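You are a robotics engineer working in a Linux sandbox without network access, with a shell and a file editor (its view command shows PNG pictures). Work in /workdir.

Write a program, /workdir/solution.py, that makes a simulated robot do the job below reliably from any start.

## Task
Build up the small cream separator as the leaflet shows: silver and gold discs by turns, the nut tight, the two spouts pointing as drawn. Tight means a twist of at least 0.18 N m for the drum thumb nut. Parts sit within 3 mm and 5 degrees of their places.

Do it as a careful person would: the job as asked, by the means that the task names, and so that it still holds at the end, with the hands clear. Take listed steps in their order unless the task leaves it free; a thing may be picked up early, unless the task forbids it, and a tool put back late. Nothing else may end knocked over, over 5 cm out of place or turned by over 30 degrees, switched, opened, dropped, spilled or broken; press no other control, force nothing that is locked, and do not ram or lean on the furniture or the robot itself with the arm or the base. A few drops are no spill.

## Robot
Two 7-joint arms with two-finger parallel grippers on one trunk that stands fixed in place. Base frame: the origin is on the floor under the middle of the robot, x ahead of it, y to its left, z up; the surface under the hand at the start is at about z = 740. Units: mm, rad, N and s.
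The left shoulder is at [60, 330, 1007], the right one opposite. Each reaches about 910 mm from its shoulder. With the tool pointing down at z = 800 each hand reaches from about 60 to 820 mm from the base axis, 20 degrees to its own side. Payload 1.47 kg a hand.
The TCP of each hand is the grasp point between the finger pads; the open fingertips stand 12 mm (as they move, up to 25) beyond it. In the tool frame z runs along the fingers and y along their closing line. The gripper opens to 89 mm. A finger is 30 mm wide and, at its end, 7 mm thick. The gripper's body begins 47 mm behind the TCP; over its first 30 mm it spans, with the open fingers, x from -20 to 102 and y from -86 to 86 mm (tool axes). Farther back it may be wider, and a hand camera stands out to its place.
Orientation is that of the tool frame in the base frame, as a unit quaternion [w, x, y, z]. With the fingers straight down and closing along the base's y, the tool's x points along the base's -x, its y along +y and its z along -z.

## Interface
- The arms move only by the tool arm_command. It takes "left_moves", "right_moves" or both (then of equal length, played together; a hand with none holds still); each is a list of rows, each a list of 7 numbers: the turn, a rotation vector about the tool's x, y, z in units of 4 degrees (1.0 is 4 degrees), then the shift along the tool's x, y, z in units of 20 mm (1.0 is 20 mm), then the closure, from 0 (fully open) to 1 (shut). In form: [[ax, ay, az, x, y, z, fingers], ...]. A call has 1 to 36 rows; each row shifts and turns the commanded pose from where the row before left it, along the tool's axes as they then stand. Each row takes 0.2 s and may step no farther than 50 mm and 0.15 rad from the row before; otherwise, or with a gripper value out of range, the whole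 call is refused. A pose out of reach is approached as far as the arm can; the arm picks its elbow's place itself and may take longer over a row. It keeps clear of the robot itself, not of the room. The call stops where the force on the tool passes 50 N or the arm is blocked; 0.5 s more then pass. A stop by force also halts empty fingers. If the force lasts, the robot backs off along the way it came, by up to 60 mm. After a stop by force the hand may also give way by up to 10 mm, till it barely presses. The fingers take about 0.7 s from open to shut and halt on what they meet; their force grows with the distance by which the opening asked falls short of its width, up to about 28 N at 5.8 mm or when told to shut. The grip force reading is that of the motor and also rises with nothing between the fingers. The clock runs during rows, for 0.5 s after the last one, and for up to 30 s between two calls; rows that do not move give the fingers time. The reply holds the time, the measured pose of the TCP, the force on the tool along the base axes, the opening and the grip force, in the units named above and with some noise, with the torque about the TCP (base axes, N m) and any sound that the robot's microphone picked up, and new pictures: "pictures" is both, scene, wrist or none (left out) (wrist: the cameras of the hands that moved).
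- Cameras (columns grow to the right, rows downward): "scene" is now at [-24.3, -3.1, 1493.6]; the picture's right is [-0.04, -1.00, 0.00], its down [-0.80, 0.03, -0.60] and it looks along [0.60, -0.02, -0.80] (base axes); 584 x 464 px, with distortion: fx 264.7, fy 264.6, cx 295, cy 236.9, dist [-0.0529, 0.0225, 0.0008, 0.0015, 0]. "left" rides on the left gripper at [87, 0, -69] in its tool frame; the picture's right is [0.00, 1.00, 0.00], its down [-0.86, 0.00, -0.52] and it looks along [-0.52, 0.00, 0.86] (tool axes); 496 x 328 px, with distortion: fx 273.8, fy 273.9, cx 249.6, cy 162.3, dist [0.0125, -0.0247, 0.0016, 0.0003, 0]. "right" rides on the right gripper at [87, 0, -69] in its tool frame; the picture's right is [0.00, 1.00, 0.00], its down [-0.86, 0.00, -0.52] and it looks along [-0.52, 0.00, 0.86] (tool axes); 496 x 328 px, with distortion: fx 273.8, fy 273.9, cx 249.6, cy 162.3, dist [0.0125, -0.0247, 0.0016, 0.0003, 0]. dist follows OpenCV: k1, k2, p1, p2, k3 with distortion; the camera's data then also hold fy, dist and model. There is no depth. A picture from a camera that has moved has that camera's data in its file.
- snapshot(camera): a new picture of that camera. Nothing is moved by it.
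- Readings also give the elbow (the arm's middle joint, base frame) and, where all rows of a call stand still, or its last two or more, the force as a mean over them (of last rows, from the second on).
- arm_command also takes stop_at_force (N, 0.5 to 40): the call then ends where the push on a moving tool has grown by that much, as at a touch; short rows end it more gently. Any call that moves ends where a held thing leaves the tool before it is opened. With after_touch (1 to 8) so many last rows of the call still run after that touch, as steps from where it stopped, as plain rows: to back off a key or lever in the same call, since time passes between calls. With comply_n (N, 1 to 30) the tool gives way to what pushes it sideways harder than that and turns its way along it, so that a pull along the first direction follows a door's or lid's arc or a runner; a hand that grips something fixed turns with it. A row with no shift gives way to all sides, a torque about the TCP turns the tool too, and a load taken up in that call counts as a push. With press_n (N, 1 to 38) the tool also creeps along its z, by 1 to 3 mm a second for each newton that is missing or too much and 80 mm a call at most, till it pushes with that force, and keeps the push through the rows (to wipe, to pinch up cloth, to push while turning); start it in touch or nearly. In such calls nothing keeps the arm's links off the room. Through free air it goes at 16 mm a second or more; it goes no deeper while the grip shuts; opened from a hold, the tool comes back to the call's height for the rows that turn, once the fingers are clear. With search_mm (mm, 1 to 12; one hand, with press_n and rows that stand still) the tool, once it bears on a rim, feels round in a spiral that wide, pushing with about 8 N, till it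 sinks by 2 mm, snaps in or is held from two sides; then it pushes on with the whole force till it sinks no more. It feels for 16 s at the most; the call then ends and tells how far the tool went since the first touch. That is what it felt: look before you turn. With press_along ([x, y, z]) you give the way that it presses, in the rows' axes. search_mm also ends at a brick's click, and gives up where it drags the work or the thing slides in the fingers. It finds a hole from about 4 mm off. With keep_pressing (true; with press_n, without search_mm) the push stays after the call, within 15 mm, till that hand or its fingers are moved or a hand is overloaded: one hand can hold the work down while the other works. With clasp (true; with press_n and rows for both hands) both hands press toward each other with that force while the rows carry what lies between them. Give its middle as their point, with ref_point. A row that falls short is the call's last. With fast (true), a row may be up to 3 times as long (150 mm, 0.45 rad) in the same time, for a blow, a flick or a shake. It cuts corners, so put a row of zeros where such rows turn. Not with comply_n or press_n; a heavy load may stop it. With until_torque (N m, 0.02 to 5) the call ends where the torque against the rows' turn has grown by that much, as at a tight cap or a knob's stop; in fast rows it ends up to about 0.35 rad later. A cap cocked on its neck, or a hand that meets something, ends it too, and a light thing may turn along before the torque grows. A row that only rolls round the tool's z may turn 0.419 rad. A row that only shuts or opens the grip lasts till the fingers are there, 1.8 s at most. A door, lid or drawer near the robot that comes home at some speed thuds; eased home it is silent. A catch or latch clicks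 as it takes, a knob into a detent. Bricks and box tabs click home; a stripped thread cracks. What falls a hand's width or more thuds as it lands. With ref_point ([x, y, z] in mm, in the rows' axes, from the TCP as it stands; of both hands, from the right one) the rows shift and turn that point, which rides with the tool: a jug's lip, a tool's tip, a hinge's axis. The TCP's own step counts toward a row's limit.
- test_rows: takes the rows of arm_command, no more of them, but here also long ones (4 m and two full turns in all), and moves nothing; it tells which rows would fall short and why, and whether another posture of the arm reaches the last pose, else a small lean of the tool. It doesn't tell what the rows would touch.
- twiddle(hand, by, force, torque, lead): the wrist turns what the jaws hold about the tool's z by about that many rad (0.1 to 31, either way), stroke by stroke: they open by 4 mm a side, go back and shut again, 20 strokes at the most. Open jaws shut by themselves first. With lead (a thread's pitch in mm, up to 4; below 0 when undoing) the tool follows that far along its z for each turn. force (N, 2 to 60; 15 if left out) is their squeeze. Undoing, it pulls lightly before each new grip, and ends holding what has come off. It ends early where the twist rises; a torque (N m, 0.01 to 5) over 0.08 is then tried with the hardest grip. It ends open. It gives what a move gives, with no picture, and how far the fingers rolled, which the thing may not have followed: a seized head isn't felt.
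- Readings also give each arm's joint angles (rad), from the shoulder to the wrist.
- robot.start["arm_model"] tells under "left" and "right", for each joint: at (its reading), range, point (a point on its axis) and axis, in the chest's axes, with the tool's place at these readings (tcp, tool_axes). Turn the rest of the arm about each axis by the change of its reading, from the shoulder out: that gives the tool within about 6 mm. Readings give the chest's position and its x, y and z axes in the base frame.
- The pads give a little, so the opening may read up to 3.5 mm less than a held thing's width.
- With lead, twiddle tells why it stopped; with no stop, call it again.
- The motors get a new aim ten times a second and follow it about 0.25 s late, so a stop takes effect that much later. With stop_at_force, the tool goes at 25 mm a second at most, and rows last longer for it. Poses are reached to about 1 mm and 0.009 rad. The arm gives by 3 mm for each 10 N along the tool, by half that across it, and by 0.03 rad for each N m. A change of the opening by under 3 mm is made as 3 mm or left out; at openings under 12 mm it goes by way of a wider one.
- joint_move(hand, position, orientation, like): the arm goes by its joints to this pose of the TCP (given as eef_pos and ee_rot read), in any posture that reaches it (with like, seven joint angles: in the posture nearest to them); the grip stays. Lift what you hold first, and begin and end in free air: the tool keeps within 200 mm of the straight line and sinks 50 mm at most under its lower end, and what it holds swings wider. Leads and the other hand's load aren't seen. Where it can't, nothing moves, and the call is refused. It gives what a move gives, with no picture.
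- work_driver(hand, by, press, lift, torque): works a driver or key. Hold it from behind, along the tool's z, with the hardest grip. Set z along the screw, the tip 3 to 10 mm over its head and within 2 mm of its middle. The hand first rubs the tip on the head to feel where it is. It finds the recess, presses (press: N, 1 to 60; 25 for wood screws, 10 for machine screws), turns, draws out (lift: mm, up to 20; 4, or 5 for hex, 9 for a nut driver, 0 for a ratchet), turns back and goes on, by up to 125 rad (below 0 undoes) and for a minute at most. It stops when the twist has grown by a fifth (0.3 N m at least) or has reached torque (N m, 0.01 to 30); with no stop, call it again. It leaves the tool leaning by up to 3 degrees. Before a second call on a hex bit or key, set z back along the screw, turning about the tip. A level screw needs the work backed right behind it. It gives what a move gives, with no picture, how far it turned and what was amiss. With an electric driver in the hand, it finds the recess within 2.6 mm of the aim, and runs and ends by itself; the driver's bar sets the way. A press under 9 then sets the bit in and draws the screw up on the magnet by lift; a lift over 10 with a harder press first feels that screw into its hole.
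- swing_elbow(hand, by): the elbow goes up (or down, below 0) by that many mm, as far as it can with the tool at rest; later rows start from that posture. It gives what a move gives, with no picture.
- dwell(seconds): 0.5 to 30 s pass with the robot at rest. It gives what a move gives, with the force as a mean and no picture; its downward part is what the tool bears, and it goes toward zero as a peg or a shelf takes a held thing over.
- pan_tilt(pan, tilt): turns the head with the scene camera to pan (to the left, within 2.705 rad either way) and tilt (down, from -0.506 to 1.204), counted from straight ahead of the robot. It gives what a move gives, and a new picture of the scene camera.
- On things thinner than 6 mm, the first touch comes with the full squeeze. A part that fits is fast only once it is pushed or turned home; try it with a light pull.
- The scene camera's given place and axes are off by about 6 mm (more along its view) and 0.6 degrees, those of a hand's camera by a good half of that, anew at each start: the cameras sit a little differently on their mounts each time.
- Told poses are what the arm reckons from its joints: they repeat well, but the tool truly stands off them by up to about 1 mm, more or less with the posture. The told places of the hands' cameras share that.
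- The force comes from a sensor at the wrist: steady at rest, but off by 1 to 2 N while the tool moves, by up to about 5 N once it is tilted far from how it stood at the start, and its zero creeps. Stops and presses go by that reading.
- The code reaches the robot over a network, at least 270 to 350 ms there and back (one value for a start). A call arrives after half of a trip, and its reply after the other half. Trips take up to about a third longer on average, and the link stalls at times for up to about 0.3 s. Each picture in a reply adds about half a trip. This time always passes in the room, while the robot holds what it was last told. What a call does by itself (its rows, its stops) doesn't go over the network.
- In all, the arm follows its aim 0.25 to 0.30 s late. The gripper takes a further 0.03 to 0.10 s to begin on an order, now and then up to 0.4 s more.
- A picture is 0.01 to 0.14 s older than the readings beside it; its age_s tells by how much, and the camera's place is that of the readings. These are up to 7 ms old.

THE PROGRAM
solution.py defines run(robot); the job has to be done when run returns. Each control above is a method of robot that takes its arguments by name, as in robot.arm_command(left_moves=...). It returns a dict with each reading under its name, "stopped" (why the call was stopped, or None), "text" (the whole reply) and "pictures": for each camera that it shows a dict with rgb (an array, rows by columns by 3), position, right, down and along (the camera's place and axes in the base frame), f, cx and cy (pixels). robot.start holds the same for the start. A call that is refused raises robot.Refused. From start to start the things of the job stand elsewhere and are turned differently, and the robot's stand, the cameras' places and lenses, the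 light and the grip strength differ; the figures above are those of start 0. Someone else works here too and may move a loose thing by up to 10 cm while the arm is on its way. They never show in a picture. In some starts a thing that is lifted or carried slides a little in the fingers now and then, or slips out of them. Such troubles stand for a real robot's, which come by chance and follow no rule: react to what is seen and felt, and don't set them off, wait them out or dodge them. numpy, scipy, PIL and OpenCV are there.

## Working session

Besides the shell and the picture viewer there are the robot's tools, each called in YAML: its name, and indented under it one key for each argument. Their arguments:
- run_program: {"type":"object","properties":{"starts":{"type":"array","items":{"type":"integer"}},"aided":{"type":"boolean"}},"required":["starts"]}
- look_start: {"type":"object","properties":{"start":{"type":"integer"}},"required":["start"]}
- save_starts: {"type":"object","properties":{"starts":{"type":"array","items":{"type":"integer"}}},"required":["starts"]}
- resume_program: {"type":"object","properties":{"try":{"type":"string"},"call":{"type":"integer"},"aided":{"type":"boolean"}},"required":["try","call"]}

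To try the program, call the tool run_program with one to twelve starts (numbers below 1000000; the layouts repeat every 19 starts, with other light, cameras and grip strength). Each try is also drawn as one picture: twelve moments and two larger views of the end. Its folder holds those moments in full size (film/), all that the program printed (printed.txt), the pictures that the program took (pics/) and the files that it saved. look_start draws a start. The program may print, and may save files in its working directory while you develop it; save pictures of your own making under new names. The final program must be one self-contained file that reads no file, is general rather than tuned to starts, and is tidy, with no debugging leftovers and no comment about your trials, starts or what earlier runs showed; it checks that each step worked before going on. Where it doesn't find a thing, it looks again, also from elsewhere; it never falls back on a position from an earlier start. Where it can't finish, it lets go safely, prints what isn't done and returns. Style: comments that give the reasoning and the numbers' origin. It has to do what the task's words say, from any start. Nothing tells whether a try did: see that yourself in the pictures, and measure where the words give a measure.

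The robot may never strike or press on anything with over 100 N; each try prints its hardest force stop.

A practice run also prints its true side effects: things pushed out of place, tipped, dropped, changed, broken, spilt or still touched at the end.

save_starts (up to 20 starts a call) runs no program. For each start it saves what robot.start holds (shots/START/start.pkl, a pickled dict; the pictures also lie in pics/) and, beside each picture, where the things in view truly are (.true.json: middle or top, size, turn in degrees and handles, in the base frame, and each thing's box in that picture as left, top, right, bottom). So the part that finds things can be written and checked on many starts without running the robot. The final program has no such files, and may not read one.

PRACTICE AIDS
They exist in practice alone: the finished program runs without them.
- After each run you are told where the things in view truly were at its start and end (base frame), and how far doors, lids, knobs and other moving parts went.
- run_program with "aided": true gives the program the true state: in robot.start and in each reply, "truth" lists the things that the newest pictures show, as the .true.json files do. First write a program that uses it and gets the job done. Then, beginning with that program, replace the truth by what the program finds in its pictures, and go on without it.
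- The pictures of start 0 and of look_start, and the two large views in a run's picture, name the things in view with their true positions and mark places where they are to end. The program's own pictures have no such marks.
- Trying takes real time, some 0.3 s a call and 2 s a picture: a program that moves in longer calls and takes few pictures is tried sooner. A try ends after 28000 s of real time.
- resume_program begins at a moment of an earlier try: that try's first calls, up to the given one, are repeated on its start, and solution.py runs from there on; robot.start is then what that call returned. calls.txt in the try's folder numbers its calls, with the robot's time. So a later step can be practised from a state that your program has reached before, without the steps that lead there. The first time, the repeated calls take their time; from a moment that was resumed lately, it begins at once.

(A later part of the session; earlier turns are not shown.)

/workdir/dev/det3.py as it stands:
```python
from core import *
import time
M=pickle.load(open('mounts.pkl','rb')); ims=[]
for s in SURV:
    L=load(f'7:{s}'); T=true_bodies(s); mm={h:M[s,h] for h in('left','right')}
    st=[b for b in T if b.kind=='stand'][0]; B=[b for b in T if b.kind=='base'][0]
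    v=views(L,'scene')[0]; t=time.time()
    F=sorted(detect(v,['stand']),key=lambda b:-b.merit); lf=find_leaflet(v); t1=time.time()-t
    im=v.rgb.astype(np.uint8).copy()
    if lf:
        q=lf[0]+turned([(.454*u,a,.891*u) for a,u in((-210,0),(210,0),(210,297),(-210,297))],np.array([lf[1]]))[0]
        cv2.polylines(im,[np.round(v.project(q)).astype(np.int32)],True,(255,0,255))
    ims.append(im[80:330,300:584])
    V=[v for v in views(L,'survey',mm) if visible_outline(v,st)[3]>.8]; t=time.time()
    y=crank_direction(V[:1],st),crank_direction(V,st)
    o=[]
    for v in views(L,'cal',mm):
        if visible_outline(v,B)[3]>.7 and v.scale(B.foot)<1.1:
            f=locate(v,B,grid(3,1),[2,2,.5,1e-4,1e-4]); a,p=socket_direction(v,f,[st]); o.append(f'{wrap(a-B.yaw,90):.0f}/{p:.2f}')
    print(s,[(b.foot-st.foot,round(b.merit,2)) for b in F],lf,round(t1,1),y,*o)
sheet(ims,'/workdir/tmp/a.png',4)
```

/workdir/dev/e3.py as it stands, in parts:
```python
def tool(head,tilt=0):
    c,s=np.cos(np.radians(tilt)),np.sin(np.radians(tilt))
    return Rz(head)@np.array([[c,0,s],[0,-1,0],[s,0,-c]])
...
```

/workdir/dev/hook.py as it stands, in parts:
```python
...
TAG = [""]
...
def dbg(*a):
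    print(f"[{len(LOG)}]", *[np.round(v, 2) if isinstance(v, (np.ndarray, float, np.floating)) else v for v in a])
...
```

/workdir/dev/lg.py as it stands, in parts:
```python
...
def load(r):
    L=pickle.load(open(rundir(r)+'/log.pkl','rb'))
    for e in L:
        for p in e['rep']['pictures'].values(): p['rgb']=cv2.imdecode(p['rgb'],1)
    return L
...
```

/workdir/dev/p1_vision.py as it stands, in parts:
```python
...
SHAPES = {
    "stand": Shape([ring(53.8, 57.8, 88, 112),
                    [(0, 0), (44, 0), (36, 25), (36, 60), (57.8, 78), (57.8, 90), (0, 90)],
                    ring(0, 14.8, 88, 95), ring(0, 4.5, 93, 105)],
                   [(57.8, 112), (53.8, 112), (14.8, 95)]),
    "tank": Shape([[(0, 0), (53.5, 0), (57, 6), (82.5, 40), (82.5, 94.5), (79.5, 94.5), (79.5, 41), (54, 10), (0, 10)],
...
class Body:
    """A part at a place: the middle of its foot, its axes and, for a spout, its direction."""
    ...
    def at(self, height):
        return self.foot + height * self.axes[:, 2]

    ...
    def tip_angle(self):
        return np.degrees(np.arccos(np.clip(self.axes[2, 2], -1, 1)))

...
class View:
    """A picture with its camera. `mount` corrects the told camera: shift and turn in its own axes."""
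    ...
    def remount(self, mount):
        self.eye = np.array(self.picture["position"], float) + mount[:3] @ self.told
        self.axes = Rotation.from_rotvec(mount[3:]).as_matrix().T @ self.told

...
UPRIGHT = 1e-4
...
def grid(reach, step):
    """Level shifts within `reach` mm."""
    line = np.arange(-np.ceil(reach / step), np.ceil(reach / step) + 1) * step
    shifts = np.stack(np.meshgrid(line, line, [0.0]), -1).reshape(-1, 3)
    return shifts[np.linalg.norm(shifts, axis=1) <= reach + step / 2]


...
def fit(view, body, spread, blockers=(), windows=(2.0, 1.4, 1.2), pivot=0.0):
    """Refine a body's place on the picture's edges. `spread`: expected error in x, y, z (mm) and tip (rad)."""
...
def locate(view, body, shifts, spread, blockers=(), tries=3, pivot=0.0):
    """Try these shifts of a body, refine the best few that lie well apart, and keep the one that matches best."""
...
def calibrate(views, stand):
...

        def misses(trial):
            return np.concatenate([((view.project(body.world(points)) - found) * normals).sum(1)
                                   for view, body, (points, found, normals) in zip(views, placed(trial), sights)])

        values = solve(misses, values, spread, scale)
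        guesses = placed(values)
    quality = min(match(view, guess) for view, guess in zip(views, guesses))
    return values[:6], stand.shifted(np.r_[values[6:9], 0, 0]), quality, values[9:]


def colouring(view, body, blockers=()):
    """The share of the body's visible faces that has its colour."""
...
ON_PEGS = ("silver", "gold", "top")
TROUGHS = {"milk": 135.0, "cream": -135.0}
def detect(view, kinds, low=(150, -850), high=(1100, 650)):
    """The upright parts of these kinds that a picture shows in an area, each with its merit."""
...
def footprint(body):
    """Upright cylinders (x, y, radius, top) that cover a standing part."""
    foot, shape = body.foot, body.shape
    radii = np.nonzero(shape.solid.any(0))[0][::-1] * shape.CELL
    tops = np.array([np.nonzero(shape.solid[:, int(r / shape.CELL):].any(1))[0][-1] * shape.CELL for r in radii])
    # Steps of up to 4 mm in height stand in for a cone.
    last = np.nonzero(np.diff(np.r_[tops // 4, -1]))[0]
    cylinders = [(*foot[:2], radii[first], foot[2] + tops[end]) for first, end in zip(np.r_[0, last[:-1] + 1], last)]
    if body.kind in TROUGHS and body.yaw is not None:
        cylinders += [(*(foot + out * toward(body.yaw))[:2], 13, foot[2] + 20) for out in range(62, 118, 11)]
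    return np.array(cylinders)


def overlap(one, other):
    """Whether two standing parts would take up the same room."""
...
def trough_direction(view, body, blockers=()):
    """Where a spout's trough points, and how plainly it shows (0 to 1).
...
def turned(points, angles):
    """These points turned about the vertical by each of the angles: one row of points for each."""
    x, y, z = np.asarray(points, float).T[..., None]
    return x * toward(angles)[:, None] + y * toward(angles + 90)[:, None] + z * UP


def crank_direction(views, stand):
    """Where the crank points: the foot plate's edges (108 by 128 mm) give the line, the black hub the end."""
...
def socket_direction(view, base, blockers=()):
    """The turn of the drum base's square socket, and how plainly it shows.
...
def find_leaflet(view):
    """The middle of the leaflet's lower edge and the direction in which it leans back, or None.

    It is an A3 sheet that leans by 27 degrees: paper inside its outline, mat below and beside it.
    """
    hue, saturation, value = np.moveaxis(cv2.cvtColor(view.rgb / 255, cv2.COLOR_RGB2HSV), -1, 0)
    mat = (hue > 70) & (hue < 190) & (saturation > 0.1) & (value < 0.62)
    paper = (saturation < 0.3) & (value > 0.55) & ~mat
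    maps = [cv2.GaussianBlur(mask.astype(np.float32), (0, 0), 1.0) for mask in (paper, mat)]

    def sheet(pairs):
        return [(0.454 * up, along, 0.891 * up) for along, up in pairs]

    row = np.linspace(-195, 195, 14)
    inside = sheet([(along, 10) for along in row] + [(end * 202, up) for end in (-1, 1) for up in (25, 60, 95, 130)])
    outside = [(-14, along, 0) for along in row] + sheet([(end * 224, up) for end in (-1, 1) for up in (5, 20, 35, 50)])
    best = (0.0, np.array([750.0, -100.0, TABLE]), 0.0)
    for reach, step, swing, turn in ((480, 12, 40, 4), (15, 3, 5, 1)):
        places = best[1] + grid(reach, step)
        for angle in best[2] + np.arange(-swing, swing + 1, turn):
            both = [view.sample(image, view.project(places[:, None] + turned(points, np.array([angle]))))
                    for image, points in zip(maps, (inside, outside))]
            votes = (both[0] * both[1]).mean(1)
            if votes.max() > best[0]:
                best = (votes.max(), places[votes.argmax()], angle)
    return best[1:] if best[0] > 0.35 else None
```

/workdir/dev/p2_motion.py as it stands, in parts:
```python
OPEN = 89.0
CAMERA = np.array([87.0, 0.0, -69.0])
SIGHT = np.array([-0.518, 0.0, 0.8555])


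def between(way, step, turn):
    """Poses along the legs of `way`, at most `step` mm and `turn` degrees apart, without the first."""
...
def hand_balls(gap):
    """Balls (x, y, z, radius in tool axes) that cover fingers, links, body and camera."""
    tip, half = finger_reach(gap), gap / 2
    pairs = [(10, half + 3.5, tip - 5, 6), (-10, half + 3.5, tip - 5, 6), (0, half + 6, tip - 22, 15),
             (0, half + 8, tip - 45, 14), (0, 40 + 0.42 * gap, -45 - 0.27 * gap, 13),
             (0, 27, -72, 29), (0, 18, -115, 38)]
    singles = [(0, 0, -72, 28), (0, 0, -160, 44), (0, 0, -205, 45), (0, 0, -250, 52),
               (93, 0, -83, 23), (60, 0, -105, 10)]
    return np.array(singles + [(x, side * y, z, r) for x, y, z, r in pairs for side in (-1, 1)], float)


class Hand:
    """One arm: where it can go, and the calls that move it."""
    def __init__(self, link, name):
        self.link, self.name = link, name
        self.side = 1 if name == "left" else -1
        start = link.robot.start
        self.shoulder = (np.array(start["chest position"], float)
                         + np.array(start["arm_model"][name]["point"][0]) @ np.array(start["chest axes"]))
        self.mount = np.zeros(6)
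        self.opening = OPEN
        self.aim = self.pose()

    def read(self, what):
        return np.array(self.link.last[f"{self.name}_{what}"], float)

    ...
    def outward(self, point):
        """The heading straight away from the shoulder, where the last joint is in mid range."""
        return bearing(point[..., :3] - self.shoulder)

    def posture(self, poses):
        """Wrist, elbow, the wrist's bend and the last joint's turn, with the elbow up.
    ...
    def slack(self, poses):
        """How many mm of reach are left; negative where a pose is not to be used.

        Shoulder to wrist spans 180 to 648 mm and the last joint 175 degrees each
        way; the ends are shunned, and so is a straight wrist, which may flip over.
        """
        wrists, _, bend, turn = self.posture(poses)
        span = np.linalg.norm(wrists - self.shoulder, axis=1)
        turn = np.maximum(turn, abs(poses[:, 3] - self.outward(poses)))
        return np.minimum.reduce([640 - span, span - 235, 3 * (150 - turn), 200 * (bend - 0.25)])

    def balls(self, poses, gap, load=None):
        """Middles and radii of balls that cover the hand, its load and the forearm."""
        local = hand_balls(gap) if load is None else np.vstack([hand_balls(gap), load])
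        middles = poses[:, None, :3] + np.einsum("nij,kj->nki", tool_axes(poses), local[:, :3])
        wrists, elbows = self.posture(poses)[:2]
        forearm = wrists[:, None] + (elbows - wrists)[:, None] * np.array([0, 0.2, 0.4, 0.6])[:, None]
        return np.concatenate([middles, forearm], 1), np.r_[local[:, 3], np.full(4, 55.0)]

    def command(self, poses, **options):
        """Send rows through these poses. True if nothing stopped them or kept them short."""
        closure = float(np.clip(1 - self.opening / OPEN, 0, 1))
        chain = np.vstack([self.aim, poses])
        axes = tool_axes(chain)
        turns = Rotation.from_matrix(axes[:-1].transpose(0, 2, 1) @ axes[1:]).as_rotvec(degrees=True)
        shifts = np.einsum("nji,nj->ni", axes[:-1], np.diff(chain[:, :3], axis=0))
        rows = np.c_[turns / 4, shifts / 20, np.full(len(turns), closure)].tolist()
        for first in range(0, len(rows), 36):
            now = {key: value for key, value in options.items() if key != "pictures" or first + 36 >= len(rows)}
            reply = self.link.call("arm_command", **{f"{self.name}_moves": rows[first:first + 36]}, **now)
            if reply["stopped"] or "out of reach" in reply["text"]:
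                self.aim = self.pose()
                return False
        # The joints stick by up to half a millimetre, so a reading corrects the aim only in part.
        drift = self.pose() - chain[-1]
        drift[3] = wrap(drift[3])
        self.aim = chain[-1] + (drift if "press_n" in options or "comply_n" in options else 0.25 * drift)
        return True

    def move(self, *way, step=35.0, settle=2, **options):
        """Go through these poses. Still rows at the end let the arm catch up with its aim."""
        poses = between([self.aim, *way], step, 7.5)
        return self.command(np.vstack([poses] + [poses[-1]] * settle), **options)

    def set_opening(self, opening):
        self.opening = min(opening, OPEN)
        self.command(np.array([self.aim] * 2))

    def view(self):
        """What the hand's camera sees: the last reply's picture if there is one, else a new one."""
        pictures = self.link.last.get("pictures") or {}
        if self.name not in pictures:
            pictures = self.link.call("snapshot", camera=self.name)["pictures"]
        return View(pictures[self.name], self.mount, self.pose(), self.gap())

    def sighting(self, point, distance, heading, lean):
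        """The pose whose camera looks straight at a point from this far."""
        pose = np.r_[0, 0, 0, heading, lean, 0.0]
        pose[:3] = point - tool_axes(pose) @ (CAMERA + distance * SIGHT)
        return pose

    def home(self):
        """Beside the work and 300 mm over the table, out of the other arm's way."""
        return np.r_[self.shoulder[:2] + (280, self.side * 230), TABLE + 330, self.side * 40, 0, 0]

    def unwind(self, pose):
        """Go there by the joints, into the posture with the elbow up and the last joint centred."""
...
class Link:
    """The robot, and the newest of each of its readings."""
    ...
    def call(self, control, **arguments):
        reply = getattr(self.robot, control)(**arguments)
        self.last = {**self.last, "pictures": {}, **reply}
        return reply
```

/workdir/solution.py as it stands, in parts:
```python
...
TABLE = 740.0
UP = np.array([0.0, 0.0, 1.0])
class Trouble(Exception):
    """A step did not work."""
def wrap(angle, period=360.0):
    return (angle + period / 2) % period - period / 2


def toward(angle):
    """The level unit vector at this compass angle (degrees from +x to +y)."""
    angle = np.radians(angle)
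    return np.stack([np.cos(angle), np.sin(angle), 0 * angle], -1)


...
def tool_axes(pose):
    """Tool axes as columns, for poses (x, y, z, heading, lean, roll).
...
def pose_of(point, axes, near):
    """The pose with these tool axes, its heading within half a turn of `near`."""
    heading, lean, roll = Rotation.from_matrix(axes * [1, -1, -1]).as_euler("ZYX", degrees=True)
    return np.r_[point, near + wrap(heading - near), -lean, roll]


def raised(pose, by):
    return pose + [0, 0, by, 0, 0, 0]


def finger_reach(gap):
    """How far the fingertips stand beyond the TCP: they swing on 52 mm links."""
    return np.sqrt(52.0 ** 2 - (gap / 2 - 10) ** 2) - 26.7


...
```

View /workdir/tmp/a.png

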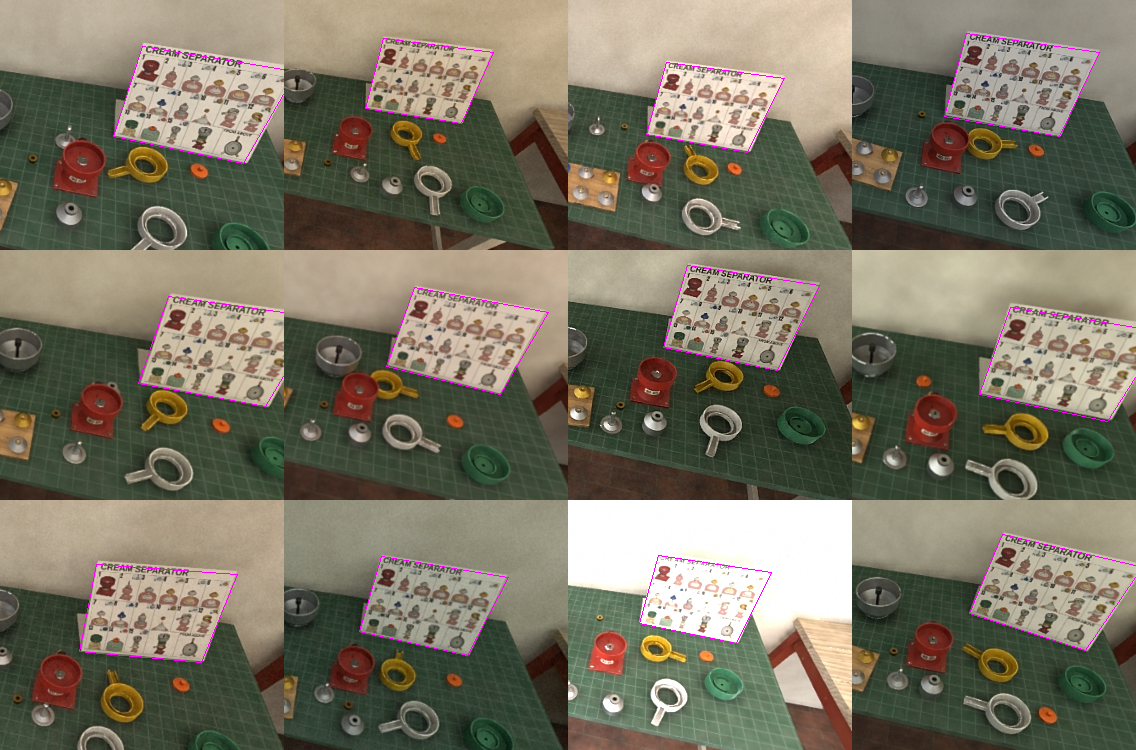

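```bash
cd /workdir/dev; python3 - <<'EOF'
s=open('p1_vision.py').read()
s=s.replace('''    mat = (hue > 70) & (hue < 190) & (saturation > 0.1) & (value < 0.62)
    paper = (saturation < 0.3) & (value > 0.55) & ~mat
''','''    mat = (hue > 70) & (hue < 190) & (saturation > 0.12)
    if not mat.any():
        return None
    bright = value > 1.4 * np.median(value[mat & (saturation >= np.median(saturation[mat]))])
    paper, mat = bright & (saturation < 0.35), mat & ~bright
''')
s=s.replace('''    return np.array(cylinders)


def overlap''','''    if body.kind == "stand" and body.yaw is not None:
        # The plate's corners, the crank's hub and the handle.
        parts = np.array([(x, y, 26, 13) for x in (-33, 33) for y in (-43, 43)]
                         + [(x, 0, 17, 82) for x in (66, 84)] + [(x, 0, 15, 35) for x in (108, 122, 136)], float)
        middles = foot + turned(parts[:, :3] * [1, 1, 0], np.array([body.yaw]))[0]
        cylinders += list(np.c_[middles[:, :2], parts[:, 2], foot[2] + parts[:, 3]])
    return np.array(cylinders)


def overlap''')
open('p1_vision.py','w').write(s)
s=open('p2_motion.py').read()
s=s.replace('''    """Balls (x, y, z, radius in tool axes) that cover fingers, links, body and camera."""''','''    """Balls (x, y, z, radius in tool axes) that cover the hand; the first FINGER_BALLS are its fingers."""''')
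s=s.replace('''    return np.array(singles + [(x, side * y, z, r) for x, y, z, r in pairs for side in (-1, 1)], float)''','''    return np.array([(x, side * y, z, r) for x, y, z, r in pairs for side in (-1, 1)] + singles, float)''')
s=s.replace("SIGHT = np.array([-0.518, 0.0, 0.8555])\n","SIGHT = np.array([-0.518, 0.0, 0.8555])\nFINGER_BALLS = 6\n")
a=s.index("    def balls(self"); b=s.index("    def command(")
s=s[:a]+'''    def balls(self, poses, gap):
        """Middles and radii of balls that cover the hand and the forearm."""
        local = hand_balls(gap)
        middles = poses[:, None, :3] + np.einsum("nij,kj->nki", tool_axes(poses), local[:, :3])
        wrists, elbows = self.posture(poses)[:2]
        forearm = wrists[:, None] + (elbows - wrists)[:, None] * np.array([0, 0.2, 0.4, 0.6])[:, None]
        return np.concatenate([middles, forearm], 1), np.r_[local[:, 3], np.full(4, 55.0)]

'''+s[b:]
s=s.replace("        self.opening = OPEN\n        self.aim","        self.opening, self.load = OPEN, None\n        self.aim")
s=s.replace('''    def view(self):''','''    def carried(self, pose):
        """The held part, were the tool at this pose."""
        axes = tool_axes(pose)
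        yaw = None if self.load.yaw is None else wrap(self.load.yaw + pose[3])
        return Body(self.load.kind, pose[:3] + axes @ self.load.foot, axes @ self.load.axes, yaw)

    def hold(self, body, pose):
        """Note that this body rides with the tool, which stands at this pose."""
        axes = tool_axes(pose)
        yaw = None if body.yaw is None else body.yaw - pose[3]
        self.load = Body(body.kind, (body.foot - pose[:3]) @ axes, axes.T @ body.axes, yaw)

    def view(self):''')
s=s.replace('''        return np.minimum.reduce([640 - span, span - 235, 3 * (150 - turn), 200 * (bend - 0.25)])''','''        return np.minimum.reduce([640 - span, span - 235, 3 * (150 - turn), 200 * (bend - 0.25),
                                  330 + self.side * poses[:, 1]])''')
s=s.replace('''        way; the ends are shunned, and so is a straight wrist, which may flip over.''','''        way. The ends are shunned, and so are a straight wrist, which may flip
        over, and the far side of the table, where the other arm waits.''')
open('p2_motion.py','w').write(s)
EOF
cat > p3_room.py <<'EOF'


def apart(middles, radii, cylinders):
    """For each pose (first axis), the least distance between its balls and upright cylinders."""
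    if len(cylinders) == 0:
        return np.full(len(middles), 1e3)
    beside = np.hypot(middles[..., 0, None] - cylinders[:, 0], middles[..., 1, None] - cylinders[:, 1]) - cylinders[:, 2]
    above = middles[..., 2, None] - cylinders[:, 3]
    distance = np.where((beside > 0) & (above > 0), np.hypot(beside, above), np.maximum(beside, above))
    return (distance.min(2) - radii).min(1)


class Room:
    """What stands on the table, and the ways past it."""

    def __init__(self):
        self.stack, self.loose, self.pegs = [], [], []
        self.leaflet = np.zeros((0, 4))
        self.surveyed = False

    def note_leaflet(self, middle, angle):
        """Rows of posts that rise with the sheet; 25 mm are added for the head camera's error."""
        posts = np.array([(back, along, 0) for back in (15, 45, 75, 105, 135) for along in range(-200, 201, 50)], float)
        tops = TABLE + np.minimum((posts[:, 0] + 30) / 0.51, 280)
        self.leaflet = np.c_[(middle + turned(posts, np.array([angle]))[0])[:, :2], np.full(len(posts), 40), tops]

    def cylinders(self, without=()):
        """Everything but these bodies. Until the parts are known, the whole table counts as full."""
        found = [self.leaflet] + [footprint(body) for body in self.stack + self.loose if body not in without]
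        found += [[(*peg[:2], 7, TABLE + 41), (*peg[:2], 56, TABLE + 12)] for peg in self.pegs
                  if not any(np.linalg.norm(body.foot[:2] - peg[:2]) < 20 for body in without)]
        if not self.surveyed:
            found.append([(600, 0, 2000, TABLE + 112)])
        return np.vstack(found)

    def clearance(self, hand, poses, gap, near=(), load=None):
        """The least distance from the hand to anything, for each pose. The fingers may be at the bodies `near`."""
        middles, radii = hand.balls(poses, gap)
        body, fingers = slice(FINGER_BALLS, None), slice(FINGER_BALLS)
        distances = [apart(middles[:, body], radii[body], self.cylinders()) + 5,
                     (middles[:, body, 2] - radii[body]).min(1) - TABLE,
                     apart(middles[:, fingers], radii[fingers], self.cylinders(near))]
        if not near:
            distances.append((middles[:, fingers, 2] - radii[fingers]).min(1) - TABLE)
        if load is not None:
            feet = poses[:, :3] + tool_axes(poses) @ load.foot
            others = self.cylinders(near)
            others[:, 2] += load.shape.radius
            distances.append(apart(feet[:, None], 0, others))
            if load.kind in TROUGHS:
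                trough = feet[:, None] + toward(load.yaw + poses[:, 3])[:, None] * np.array([70, 90, 110])[:, None]
                distances.append(apart(trough + 18 * UP, 14, self.cylinders(near)))
        return np.minimum.reduce(distances)

    def route(self, hand, start, goal, gap, load=None):
        """The shortest of some up-across-down ways that is in reach and keeps 20 mm off everything, or None."""
        rises = (0, 30, 60, 100, 150, 210, 280)
        middle = (start + goal) / 2
        inward = np.r_[-toward(hand.outward(middle)), 0, 0, 0]
        stops = [None] + [raised(middle, up) + back * inward for up in (60, 160, 260) for back in (-90, 0, 110)]
        ends = self.clearance(hand, np.array([start, goal]), gap, load=load)
        least = min(0, hand.slack(np.array([start, goal])).min() - 1)
        tested = {}

        def free(a, b, margin):
            key = (a.tobytes(), b.tobytes(), margin)
            if key not in tested:
                poses = between([a, b], 20, 10)
                tested[key] = (hand.slack(poses).min() >= least
                               and self.clearance(hand, poses, gap, load=load).min() >= margin)
            return tested[key]

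        ways = [[start, raised(start, up), *([] if stop is None else [stop]), raised(goal, down), goal]
                for up in rises for down in rises for stop in stops]
        ways.sort(key=lambda way: np.linalg.norm(np.diff(way, axis=0)[:, :3], axis=1).sum() + 20 * len(way))
        for across in (20, 8):
            for way in ways:
                margins = [min(ends[0] - 2, 0)] + [across] * (len(way) - 3) + [min(ends[1] - 2, 0)]
                if all(free(a, b, margin) for a, b, margin in zip(way[:-1], way[1:], margins)):
                    return way[1:]
        return None


class Grip:
    """How a kind of part is held (mm, degrees).

    width: between the pads. spare: how much wider they come down. low: the
    lowest finger corner over the part's foot. depth: how far behind the
    fingertips the part's axis crosses the pads. aside: from that axis to the
    TCP, for a wall that is pinched. lean: the most that the tool may lean.
    """

    def __init__(self, width, spare, low, depth, lean, aside=0.0):
        self.width, self.opening, self.low, self.depth = width, min(width + spare, OPEN), low, depth
        self.lean, self.aside = lean, aside

    def height(self, lean):
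        """The height of the held point over the foot, and how far toward the pad's low corner it lies."""
        back = -6 * min(1.0, lean / 15)
        return self.low + self.depth * np.cos(np.radians(lean)) + (15 + back) * np.sin(np.radians(lean)), back

    def poses(self, foot, headings, lean, side):
        height, back = self.height(lean)
        poses = np.zeros((len(headings), 6))
        poses[:, 3], poses[:, 4] = headings, lean
        poses[:, :3] = foot + height * UP - tool_axes(poses) @ [back, side * self.aside, finger_reach(self.width) - self.depth]
        return poses


DISC_GRIP = Grip(56.2, 18, -7, 5, 40)
GRIPS = {
    "base": Grip(14, 26, 44, 12, 48),
    "silver": DISC_GRIP,
    "gold": DISC_GRIP,
    "top": Grip(22.6, 24, 17, 6, 32),
    "hood": Grip(68, 20, 16, 8, 40),
    "nut": Grip(26.4, 22, 1.5, 5, 40),
    "milk": Grip(5, 19, 22.5, 8, 32, 54.3),
    "cream": Grip(5, 19, 22.5, 8, 32, 54.3),
    "chamber": Grip(5, 19, 29, 8, 32, 54.3),
    "float": Grip(14, 22, 11.5, 6, 32),
    "tank": Grip(23.6, 30, 83, 10, 52),
}
LEANS = (0, 8, 16, 24, 32, 40, 46, 52)
LOOK_RISE = 65


class Transfer:
    """One hand's way to take a part and to set it down."""

    def __init__(self, hand, pick, place, cost):
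        self.hand, self.pick, self.place, self.cost = hand, pick, place, cost


def plan_transfer(room, hands, body, target, lift, period=None, upright=False):
    """The easiest transfer of a body to the place of `target`, over which it has to rise by `lift`; or None.

    The tool keeps its lean, so the part stays upright. With a period the part
    has to end at the target's yaw, give or take whole periods.
    """
    grip, options = GRIPS[body.kind], []
    stack = room.stack if np.linalg.norm(target.foot[:2] - room.stack[0].foot[:2]) < 20 else [target]

    def costs(hand, poses, rise, gap, near):
        slack = np.minimum(hand.slack(poses), hand.slack(raised(poses, rise)))
        cost = np.full(len(poses), np.inf)
        good = slack > 3
        if good.any():
            clear = np.minimum.reduce([room.clearance(hand, raised(poses[good], up), gap, near) for up in (0, 30)])
            cost[good] = np.where(clear > 1, 0.08 * abs(poses[good, 3] - hand.outward(poses[good]))
                                  - 0.25 * np.minimum(slack[good], 35) - 2.0 * np.minimum(clear, 14), np.inf)
        return cost

    for hand in hands:
        headings = hand.outward(body.foot) + np.arange(-140.0, 141, 10)
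        if period is None:
            ends = hand.outward(target.foot) + np.arange(-140.0, 141, 10)
        else:
            ends = headings + wrap(target.yaw - body.yaw, period)
            ends = ends[0] + np.arange(-360.0, 641, 10)
        turns = ends - headings[:, None]
        allowed = True if period is None else abs(wrap(turns - (target.yaw - body.yaw), period)) < 1
        for lean in [lean for lean in LEANS if lean <= (0 if upright else grip.lean)]:
            for side in (-1, 1) if grip.aside else (0,):
                picks, places = grip.poses(body.foot, headings, lean, side), grip.poses(target.foot, ends, lean, side)
                first = costs(hand, picks, LOOK_RISE, grip.opening, [body])
                if not np.isfinite(first).any():
                    continue
                total = first[:, None] + costs(hand, places, lift, grip.width + 12, stack) + 0.02 * abs(turns)
                total = np.where(allowed, total + 0.6 * lean, np.inf)
                i, j = np.unravel_index(total.argmin(), total.shape)
                if np.isfinite(total[i, j]):
                    options.append(Transfer(hand, picks[i], places[j], total[i, j]))
    return min(options, key=lambda option: option.cost, default=None)
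EOF
cat > p4_job.py <<'EOF'


# The leaflet's steps, each with the height over the table at which the part's foot comes to rest.
STEPS = [("base", 95.0), ("silver", 101.0), ("gold", 105.0), ("silver", 109.0), ("gold", 113.0), ("silver", 117.0),
         ("top", 121.0), ("hood", 102.0), ("nut", 162.0), ("milk", 106.0), ("cream", 138.0), ("chamber", 170.0),
         ("float", 189.0), ("tank", 209.0)]
SURVEY = {"left": [(430, 300), (760, 270)], "right": [(420, -150), (460, -520), (720, -470), (760, -120)]}


class Job:
    def __init__(self, robot):
        self.link, self.room = Link(robot), Room()
        self.hands = [Hand(self.link, "left"), Hand(self.link, "right")]
        self.centres = {}

    def go(self, hand, goal, look=False):
        """Move there past everything, once the other arm is out of the way."""
        for other in self.hands:
            if other is not hand and np.linalg.norm(other.aim[:3] - other.home()[:3]) > 30:
                self.travel(other, other.home())
        self.travel(hand, goal, look)
        return hand.view() if look else None

    def travel(self, hand, goal, look=False):
        gap = max(hand.gap(), hand.opening)
        way = self.room.route(hand, hand.aim, goal, gap, hand.load)
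        if way is None:
            raise Trouble(f"no free way for the {hand.name} hand")
        if not hand.move(*way, **({"pictures": "wrist"} if look else {})):
            raise Trouble(f"the {hand.name} hand was stopped on its way")

    def viewpoint(self, hand, point, distance, lean=31, swing=0):
        """The pose nearest to the wanted one that looks at a point, is in reach and is clear; or None."""
        choices = [(abs(tilt - lean) + 0.3 * abs(turn - swing) + 60 * abs(far - 1),
                    hand.sighting(point, far * distance, hand.outward(point) + turn, tilt))
                   for tilt in (0, 10, 20, 31, 40, 50) for turn in range(-120, 121, 20) for far in (0.85, 1, 1.2)]
        poses = np.array([pose for _, pose in sorted(choices, key=lambda choice: choice[0])])
        poses = poses[hand.slack(poses) > 5]
        if len(poses):
            poses = poses[self.room.clearance(hand, poses, max(hand.gap(), hand.opening)) > 22]
        return poses[0] if len(poses) else None

    def find_stand(self):
        TAG[0] = "scene"
        for pan, tilt in ((-0.1, 0.92), (0.3, 0.85), (-0.5, 0.85), (0.0, 0.7)):
            view = View(self.link.call("pan_tilt", pan=pan, tilt=tilt)["pictures"]["scene"])
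            stand = max(detect(view, ["stand"]), key=lambda body: body.merit, default=None)
            leaflet = find_leaflet(view)
            dbg("scene", stand and stand.foot, stand and stand.merit, leaflet)
            if stand is not None and stand.merit > 0.58 and leaflet is not None:
                self.room.note_leaflet(*leaflet)
                self.room.stack = [stand]
                return
        raise Trouble("the stand and the leaflet were not found")

    def calibrate(self, hand):
        """Look at the stand from several sides; returns the view from afar with the close ones."""
        TAG[0] = "cal"
        stand = self.room.stack[0]
        far = self.go(hand, self.viewpoint(hand, stand.at(60), 400), look=True)
        stand = locate(far, stand, grid(40, 1.5), [3, 3, 1, UPRIGHT, UPRIGHT])
        poses = [self.viewpoint(hand, stand.at(105), 180, lean, swing)
                 for lean, swing in ((40, -60), (0, -80), (0, 0), (40, 0), (40, 60), (0, 80))]
        views = [self.go(hand, pose, look=True) for pose in poses if pose is not None]
        hand.mount, stand, quality = calibrate(views, stand)
        dbg("cal", hand.name, len(views), hand.mount[:3], np.degrees(hand.mount[3:]), stand.foot, quality)
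        if len(views) < 4 or quality < 0.6:
            raise Trouble(f"the {hand.name} camera could not be set by the stand")
        far.remount(hand.mount)
        self.centres[hand] = stand.foot
        self.room.stack[0].foot = stand.foot
        return [far, *views]

    def survey(self, hand, spots):
        TAG[0] = "survey"
        poses = [self.viewpoint(hand, np.r_[spot, TABLE], 450) for spot in spots]
        return [self.go(hand, pose, look=True) for pose in poses if pose is not None]

    def take_stock(self, views):
        """Sort out what these pictures show: large parts first, and no two in one place."""
        wanted = [kind for kind, _ in STEPS[len(self.room.stack) - 1:]]
        found = []
        for view in views:
            for body in detect(view, [kind for kind in SHAPES if kind in wanted]):
                if body.kind in TROUGHS:
                    body.yaw, plainness = trough_direction(view, body)
                    body.merit *= min(1.0, 0.4 + 0.7 * plainness)
                found.append(body)
        self.room.loose = []
        for kind in SHAPES:
            for body in sorted(found, key=lambda body: -body.merit):
                if (body.kind == kind and kind in wanted and body.merit > 0.6
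                        and not any(overlap(body, other) for other in self.room.loose + self.room.stack[:1])):
                    self.room.loose.append(body)
                    wanted.remove(kind)
        self.room.pegs = [body.foot for body in self.room.loose if body.foot[2] > TABLE + 10]
        self.room.surveyed = True
        dbg("stock", *[f"{b.kind}{np.round(b.foot).astype(int)}{b.merit:.2f}" for b in self.room.loose], "missing", wanted)

    def prepare(self):
        for hand in self.hands:
            hand.unwind(hand.home())
        self.find_stand()
        wide, close = [], []
        for hand in self.hands[::-1]:
            hand.opening = 0
            views = self.calibrate(hand)
            wide += views[:1] + self.survey(hand, SURVEY[hand.name])
            close += views
        self.room.stack[0].yaw = crank_direction(close, self.room.stack[0])
        dbg("crank", self.room.stack[0].yaw)
        self.take_stock(wide)

    def neighbours(self, body):
        return [other for other in self.room.loose + self.room.stack
                if other is not body and np.linalg.norm(other.foot[:2] - body.foot[:2]) < 220]

    def read_socket(self, base):
        TAG[0] = "marks"
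        for hand in sorted(self.hands, key=lambda hand: np.linalg.norm(base.foot - hand.shoulder)):
            for side in (1, -1):
                point = base.at(40) + 100 * toward(hand.outward(base.foot) + 90 * side)
                pose = self.viewpoint(hand, point, 200, 20)
                if pose is None:
                    continue
                view = self.go(hand, pose, look=True)
                seen = locate(view, base, grid(6, 1), [2, 2, 0.5, UPRIGHT, UPRIGHT], self.neighbours(base))
                yaw, plainness = socket_direction(view, seen, self.neighbours(base))
                dbg("marks", seen.merit, yaw, plainness)
                if seen.merit > 0.55 and plainness > 0.08:
                    base.yaw = yaw
                    return
        raise Trouble("the drum base's marks were not seen")

    def pick(self, body, transfer):
        hand, grip = transfer.hand, GRIPS[body.kind]
        TAG[0] = "look"
        hand.opening = grip.opening
        view = self.go(hand, raised(transfer.pick, LOOK_RISE), look=True)
        seen = locate(view, body, grid(8, 1), [2, 2, 0.4, UPRIGHT, UPRIGHT], self.neighbours(body))
        dbg("look", body.kind, seen.foot - body.foot, seen.merit, colouring(view, seen), "free", fit(view, seen, [3, 3, 3, .05, .05]).foot - seen.foot)
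        if seen.merit < 0.5:
            raise Trouble(f"the {body.kind} is not where it was")
        pose = transfer.pick + np.r_[seen.foot[:2] - body.foot[:2], 0, 0, 0, 0]
        body.foot[:2] = seen.foot[:2]
        TAG[0] = "down"
        hand.move(raised(pose, LOOK_RISE - 10), settle=0)
        if not hand.move(pose, step=5, stop_at_force=8, pictures="wrist"):
            raise Trouble(f"the fingers met something over the {body.kind}")
        view = hand.view()
        seen = locate(view, body, grid(3, 1), [1, 1, 0.4, UPRIGHT, UPRIGHT])
        dbg("down", seen.foot - body.foot, seen.merit, "free", fit(view, seen, [3, 3, 3, .05, .05]).foot - seen.foot)
        hand.set_opening(0)
        dbg("gap", hand.gap(), hand.read("finger_force"), hand.read("wrist_force"))
        if abs(hand.gap() - grip.width) > 5:
            raise Trouble(f"the {body.kind} is not between the fingers")
        hand.hold(body, hand.pose())
        self.room.loose.remove(body)
        TAG[0] = "lift"
        hand.move(raised(pose, 30), step=10, pictures="wrist")
        self.check_load(hand)

    def check_load(self, hand):
        """Find the held part anew in the hand's picture."""
        view, grip = hand.view(), GRIPS[hand.load.kind]
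        expected = hand.carried(view.tool)
        shifts = grid(6, 1) @ tool_axes(view.tool)[:, [0, 2, 1]].T
        seen = locate(view, expected, shifts, [1, 1, 1, 0.04, 0.04], pivot=grip.height(view.tool[4])[0])
        dbg("held", (seen.foot - expected.foot), "tip", np.degrees(seen.axes[:2, 2]), seen.merit, hand.gap(), hand.read("wrist_force"))
        if seen.merit > 0.5:
            hand.hold(seen, view.tool)
        return view

    def placing(self, hand, target, heading):
        """The tool pose that stands the held part upright at the target."""
        pose = np.r_[0, 0, 0, heading, hand.aim[4:]]
        upright = Rotation.align_vectors([UP], [hand.carried(pose).axes[:, 2]])[0].as_matrix()
        pose = pose_of(pose[:3], upright @ tool_axes(pose), heading)
        pose[:3] = target.foot - hand.carried(pose).foot
        return pose

    def target(self, hand, kind, seat):
        stand = self.room.stack[0]
        yaw = stand.yaw + TROUGHS.get(kind, 0) if kind in TROUGHS or kind == "base" else None
        return Body(kind, self.centres.get(hand, stand.foot) + seat * UP, yaw=yaw)

    def top(self):
        return max(body.at(body.shape.height)[2] for body in self.room.stack)

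    def inspect(self, hand, target):
        TAG[0] = "check"
        view = self.go(hand, self.viewpoint(hand, target.at(target.shape.height), 190, 0), look=True)
        rim = [body for body in self.room.stack if body.shape.radius > 50][-1]
        around = [body for body in self.room.stack if body.shape.radius > 50]
        ref = fit(view, Body(rim.kind, np.r_[target.foot[:2], rim.foot[2]]), [1, 1, 1, UPRIGHT, UPRIGHT], [target])
        shifts = (grid(2, 1) + np.arange(-12, 13)[:, None, None] * UP).reshape(-1, 3)
        seen = locate(view, target, shifts, [1, 1, 3, 0.02, 0.02], around)
        dbg("check", target.kind, seen.foot - target.foot, "z", seen.foot[2] - TABLE, "tip", seen.tip_angle(), seen.merit, "ref", ref.foot - np.r_[target.foot[:2], rim.foot[2]], target.kind in TROUGHS and trough_direction(view, seen))
        return seen

    def install(self, kind, seat):
        grip = GRIPS[kind]
        body = next(body for body in self.room.loose if body.kind == kind)
        if kind == "base":
            self.read_socket(body)
        target = self.target(None, kind, seat)
        lift = max(self.top() + 22 - target.foot[2], 30)
        period = 90 if kind == "base" else 360 if kind in TROUGHS else None
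        transfer = plan_transfer(self.room, self.hands, body, target, lift, period, kind == "nut")
        if transfer is None:
            raise Trouble(f"no hand can bring the {kind} over")
        hand = transfer.hand
        dbg("=====", kind, hand.name, transfer.pick, transfer.place, transfer.cost)
        self.pick(body, transfer)
        target = self.target(hand, kind, seat)
        TAG[0] = "hover"
        self.go(hand, raised(self.placing(hand, target, transfer.place[3]), lift), look=True)
        self.check_load(hand)
        pose = self.placing(hand, target, transfer.place[3])
        TAG[0] = "place"
        hand.move(raised(pose, lift - 8), pictures="wrist")
        stop = max(0, TABLE + 113 - grip.low - target.foot[2], 5) if kind in ON_PEGS else -6
        done = hand.move(raised(pose, max(stop, 0) + 14), step=4, stop_at_force=5, settle=0)
        done = done and hand.move(raised(pose, stop), step=1.2, stop_at_force=4, pictures="wrist")
        dbg("placed", done, hand.carried(hand.pose()).foot - target.foot, hand.read("wrist_force"), hand.gap())
        if kind == "nut":
            TAG[0] = "nut"
            for _ in range(4):
                reply = self.link.call("twiddle", hand=hand.name, by=12.0, force=15, torque=0.26, lead=2.0)
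                dbg(reply["text"][:600], hand.pose())
                hand.view()
                if reply["stopped"]:
                    break
            hand.aim = hand.pose()
        hand.set_opening(grip.width + 12)
        hand.load = None
        self.room.stack.append(target)
        hand.move(raised(hand.aim, 30), step=10)
        seen = self.inspect(hand, target)
        if seen.merit > 0.5:
            target.foot[2] = seen.foot[2]


def run(robot):
    job = Job(robot)
    job.prepare()
    for kind, seat in STEPS:
        job.install(kind, seat)
    for hand in job.hands:
        job.travel(hand, hand.home())
EOF
sed -i 's/    return values\[:6\], stand.shifted(np.r_\[values\[6:9\], 0, 0\]), quality, values\[9:\]/    return values[:6], stand.shifted(np.r_[values[6:9], 0, 0]), quality/' p1_vision.py
cat > build.sh <<'EOF'
#!/bin/sh
cd /workdir/dev; cat p[0-9]_*.py hook.py > ../solution.py; python3 -c "import ast;ast.parse(open('/workdir/solution.py').read())"
EOF
chmod +x build.sh; ./build.sh; python3 det3.py | cut -c1-150 | tail -12 | awk -F'\\] \\(array' '{print $2}' | cut -c1-50
```

```text
([ 714., -421.,  740.]), np.float64(-3.0)) 0.8 (np
([ 903., -361.,  740.]), np.float64(1.0)) 0.8 (np.
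([ 744., -370.,  740.]), np.float64(1.0)) 0.7 (np.
([ 819., -358.,  740.]), np.float64(-1.0)) 0.8 (np
([ 756., -517.,  740.]), np.float64(-1.0)) 0.8 (np
([ 816., -409.,  740.]), np.float64(-7.0)) 0.8 (np
([ 903., -358.,  740.]), np.float64(-3.0)) 0.8 (np
([ 696., -490.,  740.]), np.float64(-2.0)) 0.8 (np
([ 657., -328.,  740.]), np.float64(8.0)) 0.8 (np.
([ 732., -337.,  740.]), np.float64(-2.0)) 0.8 (np
([ 801., -343.,  740.]), np.float64(-2.0)) 0.8 (np
([ 819., -457.,  740.]), np.float64(-13.0)) 0.8 (n
```

run_program:
  starts: [0]

```text
start 0: the program ran to its end; ended at 780 s after 207 calls; force stops 0; side effects: none; picture: runs/008_start0/film.png
truly, at the start (base frame, mm): drum base middle [410.0, 112.0, 779.0], turned 74.0 degrees; cone disc middle [485.0, 314.0, 771.0], turned -110.0 degrees; cone disc middle [431.0, 426.0, 771.0], turned -110.0 degrees; cone disc middle [372.0, 261.0, 771.0], turned -110.0 degrees; cone disc middle [455.0, 231.0, 771.0], turned -110.0 degrees; cone disc middle [402.0, 343.0, 771.0], turned -110.0 degrees; top disc middle [514.0, 396.0, 775.0], turned -110.0 degrees; drum hood middle [409.0, -40.0, 770.0], turned -78.0 degrees; milk spout middle [408.0, -219.0, 759.0], turned -87.0 degrees; cream spout middle [589.0, -114.0, 760.0], turned 176.0 degrees; float chamber middle [492.0, -398.0, 762.0], turned -10.0 degrees; float middle [641.0, -352.0, 752.0], turned 78.0 degrees; milk tank middle [798.0, 233.0, 794.0], turned 46.0 degrees; drum thumb nut middle [525.0, 149.0, 746.0], turned -61.0 degrees; peg board middle [443.0, 328.0, 760.0], turned -110.0 degrees; separator stand crank middle [652.0, 0.0, 781.0], turned to 0.0 degrees (shut 0.0, open 360.0)
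truly, at the end (base frame, mm): milk spout middle [525.0, 23.0, 863.0], turned 136.0 degrees; cream spout middle [526.0, -23.0, 893.0], turned -136.0 degrees; float chamber middle [549.0, -1.0, 926.0], turned 22.0 degrees; milk tank middle [549.0, -1.0, 998.0], turned 20.0 degrees; peg board middle [443.0, 328.0, 760.0], turned -110.0 degrees
truly, parts that move: separator stand crank turns from 0 (shut) to 360 (open) degrees: 0 at the start, 0 to 0 on the way, 0 at the end
0.64  0.78 -1.51] (np.float64(137.25), np.float64(0.8571428571428572))
[156] ===== cream right [ 632.24 -168.42  787.08   10.94    0.      0.  ] [596.72 -27.65 925.02  59.44   0.     0.  ] -69.74
[157] look cream [-0.34 -0.44 -0.45] 0.97 1.0 free [-0.16  0.2  -0.28]
[159] down [ 0.19  0.15 -0.31] 0.92 free [-0.32  0.32 -0.41]
[160] gap 5.2 26.8 [ 0.  -0.5 -0.4]
[161] held [ 1.34  0.21 -1.21] tip [ 0.01 -0.06] 0.95 5.2 [-0.2 -0.3 -1.4]
[162] held [ 0.41  0.17 -0.12] tip [-0.27  0.17] 0.96 5.2 [-0.3 -0.4 -1.2]
[165] placed True [-0.01  0.37 -4.72] [-0.5 -0.9  2.4] 5.2
[168] check cream [-0.22  0.03 -4.51] z 132.92 tip 0.21 1.0 ref [0.65 0.41 0.43] (np.float64(-137.0), np.float64(0.35714285714285715))
[168] ===== chamber right [ 492.3  -342.89  793.76    1.22    0.      0.  ] [519.62  44.99 963.52  33.97   0.     0.  ] -72.19
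[169] look chamber [-1.65 -0.11 -0.58] 1.0 0.92 free [-0.05 -0.07 -0.13]
[171] down [ 0.08  0.35 -0.74] 0.81 free [-0.17 -0.21 -0.23]
[172] gap 4.9 26.3 [-0.4 -0.9  0. ]
[173] held [-1.22 -0.53 -4.17] tip [0.41 1.11] 0.62 4.9 [-0.2 -0.9 -1.3]
[174] held [0.28 0.93 1.56] tip [0.45 0.08] 0.66 4.9 [-0.2 -0.7 -1.3]
[177] placed True [ 0.09  0.34 -6.49] [-0.2 -0.9 -1.4] 4.9
[180] check chamber [ 0.38  2.02 -6.45] z 162.97 tip 0.03 0.99 ref [-0.   -0.1  -0.59] False
[180] ===== float right [ 638.27 -351.1   776.66   27.93    0.      0.  ] [549.96  -0.04 965.47  33.97   0.     0.  ] -70.8
[181] look float [ 1.95  0.38 -0.22] 0.67 1.0 free [-0.42 -0.66 -1.96]
[183] down [ 0.77 -0.12 -0.29] 0.57 free [-0.74 -0.55 -1.35]
[184] gap 13.6 28.0 [-0.3 -0.9 -0.4]
[185] held [-0.79  0.08 -2.18] tip [-1.05 -0.9 ] 0.72 13.6 [-0.3 -0.8 -0.9]
[186] held [-0.14  0.05  0.04] tip [ 0.26 -0.14] 0.82 13.6 [-0.3 -0.8 -0.9]
[189] placed True [-0.31 -0.03 -6.11] [-0.2 -1.  -0.8] 13.6
[192] check float [-1.31 -0.65 -9.78] z 178.65 tip 0.21 0.97 ref [-0.51  0.77 -1.2 ] False
[192] ===== tank left [799.16 233.08 850.23  -7.45  16.     0.  ] [ 551.26   -0.92 1060.18  -33.95   16.      0.  ] -60.35
[194] look tank [-0.27  0.44  0.05] 0.87 1.0 free [-0.47 -0.01 -0.11]
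[196] down [ 0.24 -0.01 -0.1 ] 0.72 free [-0.88  0.06  0.07]
[197] gap 23.5 27.9 [ 0.4  0.3 -0.3]
[198] held [-1.33 -0.2  -1.87] tip [0.73 0.23] 0.61 23.5 [-0.1 -0.3 -2.4]
[199] held [0.42 0.39 0.13] tip [ 0.17 -0.81] 0.52 23.5 [ 0.   0.1 -2.3]
[202] placed True [-0.42 -0.63 -3.63] [0.4 0.2 1.3] 23.5
[205] check tank [-1.31 -0.18 -6.22] z 202.54 tip 0.43 0.67 ref [ 0.22  0.31 -0.63] False
calls 207 cpu 58.6
```

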